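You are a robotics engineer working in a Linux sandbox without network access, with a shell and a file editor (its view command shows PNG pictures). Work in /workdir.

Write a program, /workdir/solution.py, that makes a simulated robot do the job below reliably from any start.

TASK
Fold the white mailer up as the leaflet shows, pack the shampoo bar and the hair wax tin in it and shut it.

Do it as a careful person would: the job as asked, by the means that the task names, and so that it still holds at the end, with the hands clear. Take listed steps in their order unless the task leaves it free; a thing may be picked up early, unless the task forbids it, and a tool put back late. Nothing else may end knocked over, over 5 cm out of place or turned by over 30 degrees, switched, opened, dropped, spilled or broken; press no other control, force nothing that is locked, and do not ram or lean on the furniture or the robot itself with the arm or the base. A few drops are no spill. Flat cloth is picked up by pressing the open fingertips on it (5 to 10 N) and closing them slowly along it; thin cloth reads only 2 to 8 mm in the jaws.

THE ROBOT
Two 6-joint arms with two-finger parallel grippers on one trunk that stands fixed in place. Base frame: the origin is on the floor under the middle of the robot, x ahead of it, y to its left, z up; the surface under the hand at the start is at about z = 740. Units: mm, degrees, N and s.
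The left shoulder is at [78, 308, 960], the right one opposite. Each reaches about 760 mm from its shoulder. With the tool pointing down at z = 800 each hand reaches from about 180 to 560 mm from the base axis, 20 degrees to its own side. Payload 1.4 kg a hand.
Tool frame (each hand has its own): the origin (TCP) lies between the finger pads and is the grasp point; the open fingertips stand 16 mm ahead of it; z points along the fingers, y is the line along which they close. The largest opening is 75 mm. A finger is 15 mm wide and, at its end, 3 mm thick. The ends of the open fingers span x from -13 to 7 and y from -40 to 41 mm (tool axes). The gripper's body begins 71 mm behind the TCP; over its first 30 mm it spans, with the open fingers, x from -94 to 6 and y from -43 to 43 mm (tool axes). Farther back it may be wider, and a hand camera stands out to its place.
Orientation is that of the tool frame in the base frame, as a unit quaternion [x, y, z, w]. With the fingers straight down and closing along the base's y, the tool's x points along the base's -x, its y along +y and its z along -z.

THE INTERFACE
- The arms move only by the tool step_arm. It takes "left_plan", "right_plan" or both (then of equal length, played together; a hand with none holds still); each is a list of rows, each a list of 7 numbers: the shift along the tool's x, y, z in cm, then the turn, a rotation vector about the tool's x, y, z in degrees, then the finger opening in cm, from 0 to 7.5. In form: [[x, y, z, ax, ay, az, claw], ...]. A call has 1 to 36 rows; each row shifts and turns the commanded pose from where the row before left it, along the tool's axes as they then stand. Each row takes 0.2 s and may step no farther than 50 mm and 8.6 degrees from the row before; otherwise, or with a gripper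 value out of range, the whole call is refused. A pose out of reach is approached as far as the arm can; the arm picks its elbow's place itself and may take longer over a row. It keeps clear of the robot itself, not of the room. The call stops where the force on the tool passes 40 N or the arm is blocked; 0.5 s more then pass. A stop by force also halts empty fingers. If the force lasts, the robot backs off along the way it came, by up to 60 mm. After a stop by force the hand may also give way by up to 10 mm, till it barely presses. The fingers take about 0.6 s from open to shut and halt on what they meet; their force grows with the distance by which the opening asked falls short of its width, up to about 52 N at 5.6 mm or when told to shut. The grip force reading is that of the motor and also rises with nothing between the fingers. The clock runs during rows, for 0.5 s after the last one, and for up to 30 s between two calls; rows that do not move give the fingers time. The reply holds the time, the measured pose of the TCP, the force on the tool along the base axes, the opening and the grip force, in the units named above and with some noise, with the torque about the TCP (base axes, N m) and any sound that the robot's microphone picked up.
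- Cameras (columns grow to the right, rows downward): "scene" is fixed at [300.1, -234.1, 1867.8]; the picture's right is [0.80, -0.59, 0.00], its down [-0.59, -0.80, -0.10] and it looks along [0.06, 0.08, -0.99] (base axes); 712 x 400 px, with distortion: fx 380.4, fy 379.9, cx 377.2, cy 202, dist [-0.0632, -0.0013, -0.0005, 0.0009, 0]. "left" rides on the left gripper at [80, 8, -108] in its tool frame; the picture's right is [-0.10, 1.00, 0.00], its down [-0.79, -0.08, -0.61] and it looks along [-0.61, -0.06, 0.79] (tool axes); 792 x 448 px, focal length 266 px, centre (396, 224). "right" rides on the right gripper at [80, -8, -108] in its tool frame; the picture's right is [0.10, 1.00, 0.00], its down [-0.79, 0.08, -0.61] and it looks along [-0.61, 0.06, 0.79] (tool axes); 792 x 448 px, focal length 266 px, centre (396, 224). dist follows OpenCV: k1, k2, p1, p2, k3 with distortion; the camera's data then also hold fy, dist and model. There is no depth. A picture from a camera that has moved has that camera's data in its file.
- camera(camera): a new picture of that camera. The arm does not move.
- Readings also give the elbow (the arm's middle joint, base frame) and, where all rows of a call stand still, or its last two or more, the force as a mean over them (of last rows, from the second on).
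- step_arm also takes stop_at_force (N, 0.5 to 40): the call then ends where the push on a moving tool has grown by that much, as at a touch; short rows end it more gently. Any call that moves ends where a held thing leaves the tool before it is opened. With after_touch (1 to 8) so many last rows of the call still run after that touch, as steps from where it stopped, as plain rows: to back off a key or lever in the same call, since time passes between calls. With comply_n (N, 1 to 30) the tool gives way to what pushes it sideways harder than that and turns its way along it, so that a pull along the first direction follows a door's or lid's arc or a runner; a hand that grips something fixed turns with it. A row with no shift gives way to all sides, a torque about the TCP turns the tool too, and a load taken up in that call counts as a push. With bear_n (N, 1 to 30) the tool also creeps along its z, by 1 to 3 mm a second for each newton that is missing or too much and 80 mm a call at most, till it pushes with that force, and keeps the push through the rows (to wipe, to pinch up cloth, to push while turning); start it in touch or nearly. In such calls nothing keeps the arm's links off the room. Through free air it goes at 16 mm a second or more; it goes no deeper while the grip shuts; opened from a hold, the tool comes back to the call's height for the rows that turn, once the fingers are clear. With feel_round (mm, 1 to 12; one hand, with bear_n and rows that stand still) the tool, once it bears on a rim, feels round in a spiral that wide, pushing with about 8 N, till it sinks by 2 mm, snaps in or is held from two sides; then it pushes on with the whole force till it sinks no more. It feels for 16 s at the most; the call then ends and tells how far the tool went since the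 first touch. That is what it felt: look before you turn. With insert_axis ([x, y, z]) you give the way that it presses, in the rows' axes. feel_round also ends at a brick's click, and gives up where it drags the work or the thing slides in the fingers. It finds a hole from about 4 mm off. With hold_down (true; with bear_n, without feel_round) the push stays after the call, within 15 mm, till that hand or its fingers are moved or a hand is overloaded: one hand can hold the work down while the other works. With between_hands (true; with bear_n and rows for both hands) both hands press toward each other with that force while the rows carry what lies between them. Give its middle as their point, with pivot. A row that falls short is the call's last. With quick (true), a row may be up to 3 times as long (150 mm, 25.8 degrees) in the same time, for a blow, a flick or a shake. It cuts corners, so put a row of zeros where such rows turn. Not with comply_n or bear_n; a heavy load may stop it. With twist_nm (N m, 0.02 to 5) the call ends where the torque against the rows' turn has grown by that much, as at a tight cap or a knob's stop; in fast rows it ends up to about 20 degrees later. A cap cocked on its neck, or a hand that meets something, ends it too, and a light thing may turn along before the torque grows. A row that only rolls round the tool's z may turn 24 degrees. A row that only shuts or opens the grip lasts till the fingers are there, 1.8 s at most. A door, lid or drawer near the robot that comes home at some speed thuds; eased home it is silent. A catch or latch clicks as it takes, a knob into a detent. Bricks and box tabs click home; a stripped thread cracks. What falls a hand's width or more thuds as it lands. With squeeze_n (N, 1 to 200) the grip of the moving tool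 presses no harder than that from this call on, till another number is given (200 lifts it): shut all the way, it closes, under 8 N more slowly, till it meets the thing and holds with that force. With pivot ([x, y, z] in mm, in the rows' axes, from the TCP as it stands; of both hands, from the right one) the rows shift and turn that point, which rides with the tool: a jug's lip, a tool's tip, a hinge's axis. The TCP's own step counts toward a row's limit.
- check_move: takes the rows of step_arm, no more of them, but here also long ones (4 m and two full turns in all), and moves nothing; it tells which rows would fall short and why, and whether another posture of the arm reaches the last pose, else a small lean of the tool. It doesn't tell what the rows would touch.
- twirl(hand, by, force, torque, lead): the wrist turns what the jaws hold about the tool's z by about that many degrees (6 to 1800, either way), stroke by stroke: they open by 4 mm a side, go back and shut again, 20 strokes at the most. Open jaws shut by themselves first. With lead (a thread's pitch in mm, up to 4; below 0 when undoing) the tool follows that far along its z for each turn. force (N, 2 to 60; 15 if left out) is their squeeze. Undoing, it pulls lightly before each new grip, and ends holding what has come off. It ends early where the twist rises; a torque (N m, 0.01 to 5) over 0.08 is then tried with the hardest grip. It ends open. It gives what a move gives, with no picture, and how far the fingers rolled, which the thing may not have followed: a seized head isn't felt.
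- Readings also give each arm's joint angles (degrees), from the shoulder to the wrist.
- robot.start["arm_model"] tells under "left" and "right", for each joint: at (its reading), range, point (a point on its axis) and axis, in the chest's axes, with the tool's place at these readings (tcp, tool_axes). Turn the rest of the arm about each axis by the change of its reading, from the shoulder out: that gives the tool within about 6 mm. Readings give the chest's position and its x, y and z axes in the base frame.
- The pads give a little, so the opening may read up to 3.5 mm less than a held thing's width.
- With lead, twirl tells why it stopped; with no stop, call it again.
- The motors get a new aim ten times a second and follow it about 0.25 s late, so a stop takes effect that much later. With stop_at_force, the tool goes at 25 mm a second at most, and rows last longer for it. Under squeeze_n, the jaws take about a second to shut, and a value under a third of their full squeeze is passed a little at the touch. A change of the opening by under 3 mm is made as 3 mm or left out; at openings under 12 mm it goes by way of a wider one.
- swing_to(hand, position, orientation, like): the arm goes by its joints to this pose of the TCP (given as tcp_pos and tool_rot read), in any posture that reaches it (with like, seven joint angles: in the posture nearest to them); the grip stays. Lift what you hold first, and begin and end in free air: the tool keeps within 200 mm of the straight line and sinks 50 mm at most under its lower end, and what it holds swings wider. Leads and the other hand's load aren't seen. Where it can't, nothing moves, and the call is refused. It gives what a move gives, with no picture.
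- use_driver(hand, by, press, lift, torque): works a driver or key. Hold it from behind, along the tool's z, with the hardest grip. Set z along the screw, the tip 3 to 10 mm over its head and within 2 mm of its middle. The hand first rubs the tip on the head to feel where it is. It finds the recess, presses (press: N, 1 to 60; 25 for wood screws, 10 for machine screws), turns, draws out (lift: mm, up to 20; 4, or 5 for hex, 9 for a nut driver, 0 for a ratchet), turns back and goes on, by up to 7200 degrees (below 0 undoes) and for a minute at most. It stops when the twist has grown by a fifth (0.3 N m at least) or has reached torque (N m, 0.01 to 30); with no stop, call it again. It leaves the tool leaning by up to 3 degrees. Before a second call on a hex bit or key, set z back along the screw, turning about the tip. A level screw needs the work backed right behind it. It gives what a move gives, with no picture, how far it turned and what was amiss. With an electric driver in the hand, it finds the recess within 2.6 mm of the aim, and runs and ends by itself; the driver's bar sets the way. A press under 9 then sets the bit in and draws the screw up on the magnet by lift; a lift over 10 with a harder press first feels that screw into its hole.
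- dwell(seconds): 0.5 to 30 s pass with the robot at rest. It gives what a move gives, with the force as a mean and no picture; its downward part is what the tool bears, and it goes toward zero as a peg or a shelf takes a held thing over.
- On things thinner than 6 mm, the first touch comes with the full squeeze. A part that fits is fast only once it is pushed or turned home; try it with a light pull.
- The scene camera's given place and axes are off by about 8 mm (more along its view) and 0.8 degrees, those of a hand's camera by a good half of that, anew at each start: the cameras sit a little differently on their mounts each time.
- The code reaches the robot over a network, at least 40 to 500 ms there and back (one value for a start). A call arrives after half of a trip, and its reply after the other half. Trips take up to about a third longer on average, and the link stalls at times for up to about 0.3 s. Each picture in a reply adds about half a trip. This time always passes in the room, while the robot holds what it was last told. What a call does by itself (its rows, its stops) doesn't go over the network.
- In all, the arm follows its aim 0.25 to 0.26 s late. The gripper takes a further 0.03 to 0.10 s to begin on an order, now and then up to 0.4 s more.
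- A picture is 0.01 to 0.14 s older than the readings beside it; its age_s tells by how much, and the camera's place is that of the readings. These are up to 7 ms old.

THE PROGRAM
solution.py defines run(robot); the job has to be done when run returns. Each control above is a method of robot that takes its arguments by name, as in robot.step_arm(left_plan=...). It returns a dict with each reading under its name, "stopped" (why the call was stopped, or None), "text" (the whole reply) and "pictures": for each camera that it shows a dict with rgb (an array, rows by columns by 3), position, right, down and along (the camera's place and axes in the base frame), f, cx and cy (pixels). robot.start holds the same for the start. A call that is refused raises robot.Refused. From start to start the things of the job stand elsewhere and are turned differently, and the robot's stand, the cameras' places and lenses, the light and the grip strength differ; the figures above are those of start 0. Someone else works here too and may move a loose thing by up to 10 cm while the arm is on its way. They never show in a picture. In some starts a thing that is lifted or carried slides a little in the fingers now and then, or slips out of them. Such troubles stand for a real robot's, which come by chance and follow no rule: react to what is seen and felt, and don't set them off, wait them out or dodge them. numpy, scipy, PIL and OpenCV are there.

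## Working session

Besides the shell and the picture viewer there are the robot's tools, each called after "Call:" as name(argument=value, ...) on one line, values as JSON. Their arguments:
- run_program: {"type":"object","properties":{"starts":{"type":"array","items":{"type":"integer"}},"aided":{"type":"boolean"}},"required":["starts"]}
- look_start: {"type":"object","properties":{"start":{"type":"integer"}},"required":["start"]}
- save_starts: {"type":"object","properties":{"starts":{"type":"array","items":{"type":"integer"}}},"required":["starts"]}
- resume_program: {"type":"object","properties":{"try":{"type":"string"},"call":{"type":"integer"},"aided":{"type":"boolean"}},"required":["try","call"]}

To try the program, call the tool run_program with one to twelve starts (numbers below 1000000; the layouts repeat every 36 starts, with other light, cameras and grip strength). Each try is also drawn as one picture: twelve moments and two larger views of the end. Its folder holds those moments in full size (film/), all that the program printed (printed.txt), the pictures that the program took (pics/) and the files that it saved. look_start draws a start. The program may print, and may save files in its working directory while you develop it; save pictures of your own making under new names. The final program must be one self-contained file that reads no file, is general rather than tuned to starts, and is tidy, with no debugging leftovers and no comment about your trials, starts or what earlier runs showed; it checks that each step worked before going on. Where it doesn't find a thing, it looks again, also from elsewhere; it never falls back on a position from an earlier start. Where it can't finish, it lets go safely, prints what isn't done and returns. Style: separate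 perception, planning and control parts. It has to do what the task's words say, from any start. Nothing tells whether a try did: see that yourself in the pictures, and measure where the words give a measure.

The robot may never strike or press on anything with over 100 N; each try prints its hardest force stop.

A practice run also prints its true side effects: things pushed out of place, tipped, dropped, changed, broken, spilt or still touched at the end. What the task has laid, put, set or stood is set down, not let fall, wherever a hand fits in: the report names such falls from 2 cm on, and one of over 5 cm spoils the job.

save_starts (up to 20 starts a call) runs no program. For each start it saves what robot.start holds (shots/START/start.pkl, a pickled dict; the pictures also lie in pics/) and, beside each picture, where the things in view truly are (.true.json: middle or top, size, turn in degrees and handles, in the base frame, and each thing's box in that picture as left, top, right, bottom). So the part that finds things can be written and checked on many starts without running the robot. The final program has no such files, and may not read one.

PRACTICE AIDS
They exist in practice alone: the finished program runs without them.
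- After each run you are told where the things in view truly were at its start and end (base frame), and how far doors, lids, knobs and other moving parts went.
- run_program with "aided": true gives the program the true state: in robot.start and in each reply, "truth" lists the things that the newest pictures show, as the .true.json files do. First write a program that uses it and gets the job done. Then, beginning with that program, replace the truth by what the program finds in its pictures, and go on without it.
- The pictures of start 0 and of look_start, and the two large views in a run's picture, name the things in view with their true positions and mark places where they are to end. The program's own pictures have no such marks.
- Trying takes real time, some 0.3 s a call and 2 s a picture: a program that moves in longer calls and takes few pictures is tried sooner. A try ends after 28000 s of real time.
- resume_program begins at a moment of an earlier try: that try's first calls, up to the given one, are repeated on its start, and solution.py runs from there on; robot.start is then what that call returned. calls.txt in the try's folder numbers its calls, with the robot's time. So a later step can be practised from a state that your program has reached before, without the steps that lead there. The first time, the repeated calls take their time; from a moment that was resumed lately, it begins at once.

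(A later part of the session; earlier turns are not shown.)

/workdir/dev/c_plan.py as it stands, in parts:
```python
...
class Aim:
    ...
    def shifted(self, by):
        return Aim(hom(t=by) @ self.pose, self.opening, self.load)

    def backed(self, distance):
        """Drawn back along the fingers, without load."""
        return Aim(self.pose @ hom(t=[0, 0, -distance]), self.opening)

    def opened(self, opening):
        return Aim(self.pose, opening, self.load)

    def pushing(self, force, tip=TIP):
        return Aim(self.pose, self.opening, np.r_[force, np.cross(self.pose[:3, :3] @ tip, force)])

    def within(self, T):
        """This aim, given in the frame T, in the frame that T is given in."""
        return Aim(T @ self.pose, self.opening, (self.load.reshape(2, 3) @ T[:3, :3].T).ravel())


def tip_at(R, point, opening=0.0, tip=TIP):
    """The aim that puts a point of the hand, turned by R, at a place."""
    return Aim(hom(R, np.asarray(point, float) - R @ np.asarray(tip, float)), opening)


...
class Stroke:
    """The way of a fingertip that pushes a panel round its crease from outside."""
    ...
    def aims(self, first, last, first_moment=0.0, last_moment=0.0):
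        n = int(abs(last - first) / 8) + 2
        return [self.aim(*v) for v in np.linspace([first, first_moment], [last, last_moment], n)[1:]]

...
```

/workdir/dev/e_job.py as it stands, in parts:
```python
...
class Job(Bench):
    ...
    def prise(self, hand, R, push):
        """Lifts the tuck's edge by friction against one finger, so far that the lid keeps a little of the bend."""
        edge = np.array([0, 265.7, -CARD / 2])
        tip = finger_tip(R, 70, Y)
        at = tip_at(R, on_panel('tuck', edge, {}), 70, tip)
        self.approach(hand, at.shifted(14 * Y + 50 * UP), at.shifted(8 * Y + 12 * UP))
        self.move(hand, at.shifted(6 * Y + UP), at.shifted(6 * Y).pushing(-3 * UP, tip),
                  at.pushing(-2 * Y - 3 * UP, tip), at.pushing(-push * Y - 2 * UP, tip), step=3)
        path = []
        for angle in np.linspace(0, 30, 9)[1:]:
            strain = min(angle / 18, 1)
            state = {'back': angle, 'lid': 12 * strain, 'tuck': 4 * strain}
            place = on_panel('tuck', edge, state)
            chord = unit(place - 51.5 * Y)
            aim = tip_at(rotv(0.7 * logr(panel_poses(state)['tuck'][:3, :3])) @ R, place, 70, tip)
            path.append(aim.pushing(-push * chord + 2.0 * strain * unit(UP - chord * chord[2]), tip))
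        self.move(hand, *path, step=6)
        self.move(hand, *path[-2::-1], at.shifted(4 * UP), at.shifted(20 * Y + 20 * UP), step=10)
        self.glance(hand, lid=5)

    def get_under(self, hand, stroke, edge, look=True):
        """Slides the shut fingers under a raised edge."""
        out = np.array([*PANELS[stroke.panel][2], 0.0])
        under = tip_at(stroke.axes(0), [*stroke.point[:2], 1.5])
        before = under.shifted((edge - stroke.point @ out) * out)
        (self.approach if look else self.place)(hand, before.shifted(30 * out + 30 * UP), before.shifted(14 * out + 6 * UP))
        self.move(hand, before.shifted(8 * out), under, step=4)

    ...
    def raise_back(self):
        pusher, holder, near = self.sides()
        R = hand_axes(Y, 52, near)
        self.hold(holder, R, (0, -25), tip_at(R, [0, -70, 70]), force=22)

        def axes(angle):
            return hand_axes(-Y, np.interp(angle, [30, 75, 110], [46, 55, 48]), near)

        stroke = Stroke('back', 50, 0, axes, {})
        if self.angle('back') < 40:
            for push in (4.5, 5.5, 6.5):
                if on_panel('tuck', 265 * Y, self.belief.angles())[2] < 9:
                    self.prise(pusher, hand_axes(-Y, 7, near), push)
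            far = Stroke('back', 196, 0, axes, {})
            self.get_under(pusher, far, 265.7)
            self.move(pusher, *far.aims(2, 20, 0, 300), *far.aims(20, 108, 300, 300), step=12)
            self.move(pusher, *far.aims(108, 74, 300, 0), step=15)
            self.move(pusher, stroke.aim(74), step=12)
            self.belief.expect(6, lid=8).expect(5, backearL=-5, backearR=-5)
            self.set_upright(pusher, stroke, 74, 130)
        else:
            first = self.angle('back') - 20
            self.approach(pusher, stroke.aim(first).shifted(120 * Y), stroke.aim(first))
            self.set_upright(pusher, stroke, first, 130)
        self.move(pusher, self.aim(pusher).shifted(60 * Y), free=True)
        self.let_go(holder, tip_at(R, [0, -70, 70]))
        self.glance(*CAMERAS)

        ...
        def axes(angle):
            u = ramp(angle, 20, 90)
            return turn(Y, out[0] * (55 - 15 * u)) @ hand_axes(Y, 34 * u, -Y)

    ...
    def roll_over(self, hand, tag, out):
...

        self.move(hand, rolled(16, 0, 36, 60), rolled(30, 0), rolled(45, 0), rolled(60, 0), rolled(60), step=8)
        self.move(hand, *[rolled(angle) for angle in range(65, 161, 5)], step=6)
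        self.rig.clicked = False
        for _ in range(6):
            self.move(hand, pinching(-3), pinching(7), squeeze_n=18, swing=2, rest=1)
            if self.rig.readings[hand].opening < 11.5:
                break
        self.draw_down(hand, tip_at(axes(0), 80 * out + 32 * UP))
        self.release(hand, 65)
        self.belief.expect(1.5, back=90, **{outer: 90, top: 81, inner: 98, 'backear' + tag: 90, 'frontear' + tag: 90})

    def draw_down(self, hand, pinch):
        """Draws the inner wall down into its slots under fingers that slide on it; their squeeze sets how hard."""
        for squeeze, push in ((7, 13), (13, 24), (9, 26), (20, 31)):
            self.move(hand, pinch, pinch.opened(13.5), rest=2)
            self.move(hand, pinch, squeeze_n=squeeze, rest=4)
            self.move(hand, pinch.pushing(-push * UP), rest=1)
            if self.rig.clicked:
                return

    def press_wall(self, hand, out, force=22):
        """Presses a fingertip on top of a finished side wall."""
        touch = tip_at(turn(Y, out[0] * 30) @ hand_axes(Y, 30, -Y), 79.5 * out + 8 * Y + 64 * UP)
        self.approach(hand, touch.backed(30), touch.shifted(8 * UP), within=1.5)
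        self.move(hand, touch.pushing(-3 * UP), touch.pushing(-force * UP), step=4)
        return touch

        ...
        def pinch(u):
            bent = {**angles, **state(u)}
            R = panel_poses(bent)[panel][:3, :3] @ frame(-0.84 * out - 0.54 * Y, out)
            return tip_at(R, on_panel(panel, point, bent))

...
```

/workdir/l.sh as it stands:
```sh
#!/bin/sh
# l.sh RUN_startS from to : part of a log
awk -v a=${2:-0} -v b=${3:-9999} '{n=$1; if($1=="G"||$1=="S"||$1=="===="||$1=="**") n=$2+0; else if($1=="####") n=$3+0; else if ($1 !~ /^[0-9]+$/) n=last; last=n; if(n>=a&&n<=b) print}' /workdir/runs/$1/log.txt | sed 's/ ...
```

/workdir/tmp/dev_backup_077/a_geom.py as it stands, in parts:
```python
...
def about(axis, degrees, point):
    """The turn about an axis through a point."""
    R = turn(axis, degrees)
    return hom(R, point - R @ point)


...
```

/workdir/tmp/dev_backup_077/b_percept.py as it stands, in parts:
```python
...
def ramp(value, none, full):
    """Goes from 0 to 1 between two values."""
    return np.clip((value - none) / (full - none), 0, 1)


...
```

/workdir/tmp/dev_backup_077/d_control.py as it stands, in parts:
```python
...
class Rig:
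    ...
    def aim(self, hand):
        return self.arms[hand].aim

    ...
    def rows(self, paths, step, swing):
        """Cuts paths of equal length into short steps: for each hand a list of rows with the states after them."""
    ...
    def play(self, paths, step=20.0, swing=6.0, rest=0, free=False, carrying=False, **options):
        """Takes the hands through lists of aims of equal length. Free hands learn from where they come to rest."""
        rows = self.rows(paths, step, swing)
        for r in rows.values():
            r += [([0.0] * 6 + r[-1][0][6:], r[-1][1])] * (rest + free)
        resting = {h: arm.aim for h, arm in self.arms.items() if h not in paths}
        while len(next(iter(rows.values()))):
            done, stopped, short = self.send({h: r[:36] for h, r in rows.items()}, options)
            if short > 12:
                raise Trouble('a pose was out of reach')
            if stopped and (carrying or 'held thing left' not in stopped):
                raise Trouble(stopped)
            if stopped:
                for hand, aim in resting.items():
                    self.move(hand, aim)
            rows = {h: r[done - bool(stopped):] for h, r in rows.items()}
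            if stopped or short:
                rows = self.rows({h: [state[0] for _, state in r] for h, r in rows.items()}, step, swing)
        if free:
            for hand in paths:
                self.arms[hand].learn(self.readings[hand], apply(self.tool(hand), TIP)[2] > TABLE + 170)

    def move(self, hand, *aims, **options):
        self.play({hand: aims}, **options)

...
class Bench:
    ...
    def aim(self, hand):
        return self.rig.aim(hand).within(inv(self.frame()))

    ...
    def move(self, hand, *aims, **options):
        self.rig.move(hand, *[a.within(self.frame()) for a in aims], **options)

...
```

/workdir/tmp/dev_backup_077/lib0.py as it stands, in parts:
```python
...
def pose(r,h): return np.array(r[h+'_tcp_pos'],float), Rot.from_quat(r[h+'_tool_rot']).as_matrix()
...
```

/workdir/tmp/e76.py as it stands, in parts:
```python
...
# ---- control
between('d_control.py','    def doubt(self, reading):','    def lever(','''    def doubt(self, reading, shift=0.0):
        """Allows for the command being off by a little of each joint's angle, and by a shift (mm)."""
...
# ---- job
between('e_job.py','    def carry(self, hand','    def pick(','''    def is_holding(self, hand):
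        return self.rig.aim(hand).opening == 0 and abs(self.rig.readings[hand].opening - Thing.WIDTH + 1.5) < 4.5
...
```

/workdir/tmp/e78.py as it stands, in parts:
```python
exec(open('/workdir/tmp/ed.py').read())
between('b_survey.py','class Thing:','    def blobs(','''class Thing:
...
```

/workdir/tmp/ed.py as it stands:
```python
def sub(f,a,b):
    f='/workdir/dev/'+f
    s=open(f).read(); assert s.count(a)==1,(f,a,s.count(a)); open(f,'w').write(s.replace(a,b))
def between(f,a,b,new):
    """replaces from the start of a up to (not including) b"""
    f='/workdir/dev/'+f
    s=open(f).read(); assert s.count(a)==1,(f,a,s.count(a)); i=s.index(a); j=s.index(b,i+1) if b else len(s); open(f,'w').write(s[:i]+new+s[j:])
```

```bash
cd /workdir && for s in 8 31 27 3 10 25 20; do echo -n "$s: "; grep -E "prise:162[56]|raise_back:167[45]|set_upright:1642" runs/081_start$s/log.txt | grep -v "^  G" | sed -E 's/^[0-9]+ t[0-9]+ ([a-z_]+:[0-9]+) .*\| */\1 /; s/(fe|be)[LR]=-?[0-9]+//g; s/prise:16//; s/raise_back:16/rb/; s/set_upright:1642/su/' | tr '\n' ';' ; echo; done
python3 - <<'E'
exec(open('/workdir/tmp/ed.py').read())
sub('e_job.py', "np.linspace(0, 30, 9)[1:]", "np.linspace(0, 25, 8)[1:]")
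sub('e_job.py', '''            far = Stroke('back', 196, 0, axes, {})
            self.get_under(pusher, far, 265.7)
            self.move(pusher, *far.aims(2, 20, 0, 300), *far.aims(20, 108, 300, 300), step=12)
            self.move(pusher, *far.aims(108, 74, 300, 0), step=15)
''', '''            self.get_under(pusher, far(0), 265.7)
            self.move(pusher, *[far(angle).aim(angle, 300 * ramp(angle, 2, 20)) for angle in range(6, 109, 6)], step=12)
            self.move(pusher, *far(108).aims(108, 74, 300, 0), step=15)
''')
sub('e_job.py', '''        stroke = Stroke('back', 50, 0, axes, {})
''', '''        def far(angle):
            """The finger bears on the tuck, and moves in on it as the lid bends."""
            return Stroke('back', 196 - 14 * ramp(angle, 5, 38), 0, axes, {})

        stroke = Stroke('back', 50, 0, axes, {})
''')
sub('e_job.py', '''        (self.approach if look else self.place)(hand, before.shifted(30 * out + 30 * UP), before.shifted(14 * out + 6 * UP))
''', '''        self.move(hand, before.shifted(30 * out + 32 * UP), step=30, rest=2 * look, free=True)
        (self.approach if look else self.place)(hand, before.shifted(14 * out + 6 * UP))
''')
between('e_job.py', "    def draw_down(self", "    def press_wall", '''    def draw_down(self, hand, out, pinch):
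        """Draws the inner wall down into its slots under fingers that slide on it; their squeeze sets how hard.
        Set askew, the fingers stand wider and keep better to a light squeeze."""
        askew = pinch.within(about(UP, -13 * out[0], pinch.pose[:3, 3]))
        for grip, squeeze, push in ((pinch, 7, 13), (pinch, 13, 24), (askew, 10, 26), (askew, 8, 26), (askew, 16, 31)):
            if grip is askew:
                self.move(hand, self.aim(hand).backed(0), askew.opened(19), rest=2)
            self.move(hand, grip, squeeze_n=squeeze, rest=4 if grip is askew else 2)
            self.move(hand, grip.pushing(-push * UP), rest=1)
            if self.rig.clicked:
                return

''')
sub('e_job.py', "self.draw_down(hand, tip_at(axes(0)", "self.draw_down(hand, out, tip_at(axes(0)")
sub('d_control.py', '''        rows = self.rows(paths, step, swing)
        for r in rows.values():
''', '''        rows = self.rows(paths, step, swing)
        if free:
            options['squeeze_n'] = 30
        for r in rows.values():
''')
E
grep -n "def play" -A8 dev/d_control.py | head -12
```

```text
8: 25 ;26 ;25 tuck=6 lid=41 back=10;26 tuck=-0 lid=12 back=-0;rb74 tuck=3 lid=44 back=77;rb75 lid=30 back=53;su back=88 lid=2  ;su front=85  ;
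31: 25 lid=5;26 ;rb74 tuck=4 back=91 lid=23;rb75 lid=15 back=63;su back=85 lid=5  ;su front=84  ;
27: 25 lid=9;26 ;rb74 tuck=4 back=84 lid=33;rb75 lid=21 back=58;su back=86 lid=4  ;su front=85  ;
3: 25 lid=5;26 ;rb74 tuck=4 back=90 lid=24;rb75 lid=16 back=62;su back=85 lid=5  ;su front=80;su front=85  ;
10: 25 lid=7;26 ;rb74 tuck=4 back=86 lid=30;rb75 lid=20 back=60;su back=87 lid=3  ;su front=76;su front=84  ;
25: 25 lid=8;26 ;rb74 tuck=4 back=85 lid=31;rb75 lid=20 back=59;su back=86 lid=6  ;su front=85  ;
20: 25 lid=5;26 ;rb74 tuck=4 back=90 lid=23;rb75 lid=15 back=62;su back=85 lid=8  ;su front=84  ;
154:    def play(self, paths, step=20.0, swing=6.0, rest=0, free=False, carrying=False, **options):
155-        """Takes the hands through lists of aims of equal length. Free hands learn from where they come to rest."""
156-        rows = self.rows(paths, step, swing)
157-        if free:
158-            options['squeeze_n'] = 30
159-        for r in rows.values():
160-            r += [([0.0] * 6 + r[-1][0][6:], r[-1][1])] * (rest + free)
161-        resting = {h: arm.aim for h, arm in self.arms.items() if h not in paths}
162-        while len(next(iter(rows.values()))):
```

```bash
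cd /workdir && ./l.sh 081_start20 274 345 | cut -c1-170 | grep -v withdraw | head -50; cat tmp/d9.py
```

```text
  G 282-284 attempt:2021 slr 0.88/796 5.5s B[416 -6 -91] err[4.2 5.1 0.4] topL=64/55 innerL=77/64
285 t587 take_front:1753 r[63 -60 65] d[0 -2 -3] F[1 1 1] w30
  G 286-286 take_front:1753 r 0.78/97 0.1s B[415 -6 -91] err[2.8 5.4 0.1] innerL=77/64
287 t588 take_front:1753 r[63 -58 67] d[0 1 -1] F[-1 2 -2] w30
288 t590 take_front:1754 r[46 -54 35] d[2 1 3] F[1 -1 1] w30
289 t591 take_front:1754 r[46 -54 34] d[2 1 1] F[2 -1 1] w30
290 t592 take_front:1754 r[44 -54 33] d[0 0 0] F[1 -1 0] w30
291 t594 take_front:1755 r[43 -53 33] d[-1 2 1] F[0 0 1] w2
292 t599 take_front:1756 r[46 -53 31] d[2 -1 -2] F[0 0 20] w2 | box[411 -10 742 -91 0] front=90
  G 293-294 fold_side:1868 ls 0.86/385 0.2s B[415 -6 -90] err[4.2 4.3 0.6] innerL=76/64
295 t603 line_up_ears:1794 l[-72 51 56] d[0 39 43] F[-1 0 11] w51 | box[418 -14 741 -95 0] innerL=47 beL=80 topL=72 outerL=44 lid=1
296 t604 line_up_ears:1794 l[-74 52 55] d[-2 40 42] F[-5 -1 12] w51
297 t606 line_up_ears:1794 l[-74 52 55] d[-2 40 42] F[-3 1 10] w51
298 t607 line_up_ears:1794 l[-74 52 55] d[-2 40 42] F[-7 -2 10] w51
299 t613 line_up_ears:1795 l[-84 52 54] d[-4 40 41] F[-3 0 9] w22 | beL=73 innerL=37 topL=85 outerL=29 lid=5
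300 t615 release:1369 l[-83 50 53] d[-3 38 40] F[-2 1 8] w30 | innerL=51 topL=73
301 t617 release:1370 l[-83 -12 88] d[-3 3 0] F[-1 0 -2] w30 | innerL=59 topL=55 outerL=41 beL=80
  G 302-303 line_up_ears:1798 ls 0.70/206 0.2s B[421 -9 -94] err[2.6 5.1 1.3] innerL=75/59 topL=65/55 outerL=53/41 beL=91/80
304 t621 raise_side:1808 l[-236 -16 29] d[2 -1 1] F[2 -3 2] w0
  G 305-306 raise_side:1808 l 0.66/357 4.7s B[421 -8 -94] err[2.8 6.0 -0.3] topL=65/55 outerL=46/41 innerL=74/59
307 t628 raise_side:1808 l[-237 -15 28] d[1 0 0] F[2 -1 1] w0
308 t632 raise_side:1809 r[48 -53 40] d[0 2 1] F[-4 3 1] w3 | box[412 -12 752 -91 5]
309 t634 get_under:1634 l[-226 -14 10] d[-2 1 2] F[-1 2 0] w0
310 t635 get_under:1634 l[-223 -17 7] d[0 -2 0] F[0 -1 0] w0
311 t636 get_under:1634 l[-224 -15 7] d[0 0 0] F[1 -3 1] w0
312 t639 get_under:1635 l[-194 -13 2] d[-1 2 1] F[-2 2 -1] w0
313 t643 raise_side:1811 r[47 -56 31] d[4 -1 -2] F[1 2 22] w2 | box[412 -12 742 -92 0]
  G 314-315 raise_side:1813 l FAILED 5.1s B[421 -8 -94] err[8.8 4.0 -2.3] topL=65/55 outerL=5/41 innerL=3/59 beL=91/80
#### TROUBLE 315 Trouble('the mailer does not look as it should')
  G 330-332 attempt:2021 slr 0.91/791 5.1s B[416 -8 -92] err[3.9 3.6 0.4] topL=92/55 innerL=9/59
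333 t686 take_front:1753 r[61 -56 70] d[-1 0 2] F[-1 0 1] w30
  G 334-334 take_front:1753 r 0.82/93 0.1s B[415 -8 -92] err[3.4 4.5 -0.0] innerL=9/59
335 t688 take_front:1753 r[63 -56 69] d[1 0 1] F[1 0 1] w30
336 t689 take_front:1754 r[44 -53 35] d[0 0 2] F[2 -2 2] w30
337 t690 take_front:1754 r[44 -54 32] d[0 -1 -1] F[-1 0 1] w30
338 t692 take_front:1755 r[44 -54 31] d[0 0 -2] F[2 0 1] w2 | box[410 -12 742 -92 0] outerR=0
339 t696 take_front:1756 r[47 -54 29] d[3 -3 -4] F[0 1 19] w2 | front=90 back=82
  G 340-341 fold_side:1868 ls 0.90/372 0.2s B[414 -8 -91] err[3.8 3.8 0.6] innerL=9/59
342 t701 line_up_ears:1794 l[-78 49 54] d[-6 37 41] F[-4 -3 14] w51 | box[412 -13 741 -93 0] beL=76 innerL=54 outerL=38 topL=67
343 t702 line_up_ears:1794 l[-78 49 54] d[-6 37 41] F[-5 -2 13] w51
344 t703 line_up_ears:1794 l[-78 49 54] d[-6 37 41] F[-5 -3 13] w51
345 t704 line_up_ears:1794 l[-78 49 54] d[-6 37 41] F[-6 -3 13] w51
exec(open('/workdir/dev/dry.py').read())
import sys
LOW=[]
_ag=all_gaps
def all_gaps(rig,T,q,w,M,angles,hands):
    for h in hands:
        P=apply(T[h],hand_model(h,w[h])[0][::20]); 
        P=np.vstack([P]+[p-r*UP for p,r in rod_points(rig.chains[h].rods(q[h]))])
        LOW.append(P[P[:,2]<TABLE+32])
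    return _ag(rig,T,q,w,M,angles,hands)
def low(tag):
    P=np.vstack(LOW); print('LOW',tag,ints(P.min(0)[:2]),ints(P.max(0)[:2])); LOW.clear()
def glance(self,*cams,slid=0,fingertips=False,**bent):
    self.belief.expect(1,**bent)
    if 'lid' in bent and bent['lid']==5: self.belief.expect(1,lid=6)
Job.glance=glance
for x,yaw in ((351,179),(393,179),(425,1)):
    print('=====',x,yaw)
    job=make(x,0,yaw); job.near_edge=x-150; job.leaflet=x+225
    job.raise_back(); low('back'); job.raise_front(); low('front'); job.face_front(); low('turn')
```

```bash
cd /workdir && cat mk.sh && ./mk.sh && wc -l dev/*.py && cat tmp/plan.json && ls runs | tail -20
```

```text
#!/bin/sh
cd /workdir; cat dev/head.py dev/a_geom.py dev/b_percept.py dev/b_survey.py dev/c_plan.py dev/d_control.py dev/e_job.py dev/dbg.py dev/y_dev.py dev/z_dev.py "$@" dev/tail.py > solution.py; python3 -m py_compile solution.py
   268 dev/a_geom.py
   438 dev/b_percept.py
   159 dev/b_survey.py
   210 dev/c_plan.py
   343 dev/d_control.py
    32 dev/dbg.py
    88 dev/dry.py
     0 dev/e0.py
    22 dev/e1.py
     7 dev/e10.py
    33 dev/e11.py
    28 dev/e2.py
    27 dev/e3.py
    15 dev/e4.py
     7 dev/e5.py
    16 dev/e6.py
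     5 dev/e7.py
    16 dev/e8.py
     5 dev/e9.py
   627 dev/e_job.py
    56 dev/fit0.py
     1 dev/head.py
    47 dev/kin.py
    43 dev/lib0.py
    22 dev/mo.py
   123 dev/model.py
    18 dev/mont.py
    63 dev/srch.py
     2 dev/tail.py
    18 dev/viz.py
    99 dev/y_dev.py
    67 dev/z_dev.py
  2905 total
{"troubles": 4, "minutes": 70}
077_start1
077_start13
077_start15
077_start18
077_start26
077_start29
077_start5
078_start15
079_start15
080_start15
081_start10
081_start18
081_start20
081_start25
081_start27
081_start3
081_start31
081_start8
082_start15
083_start15
```

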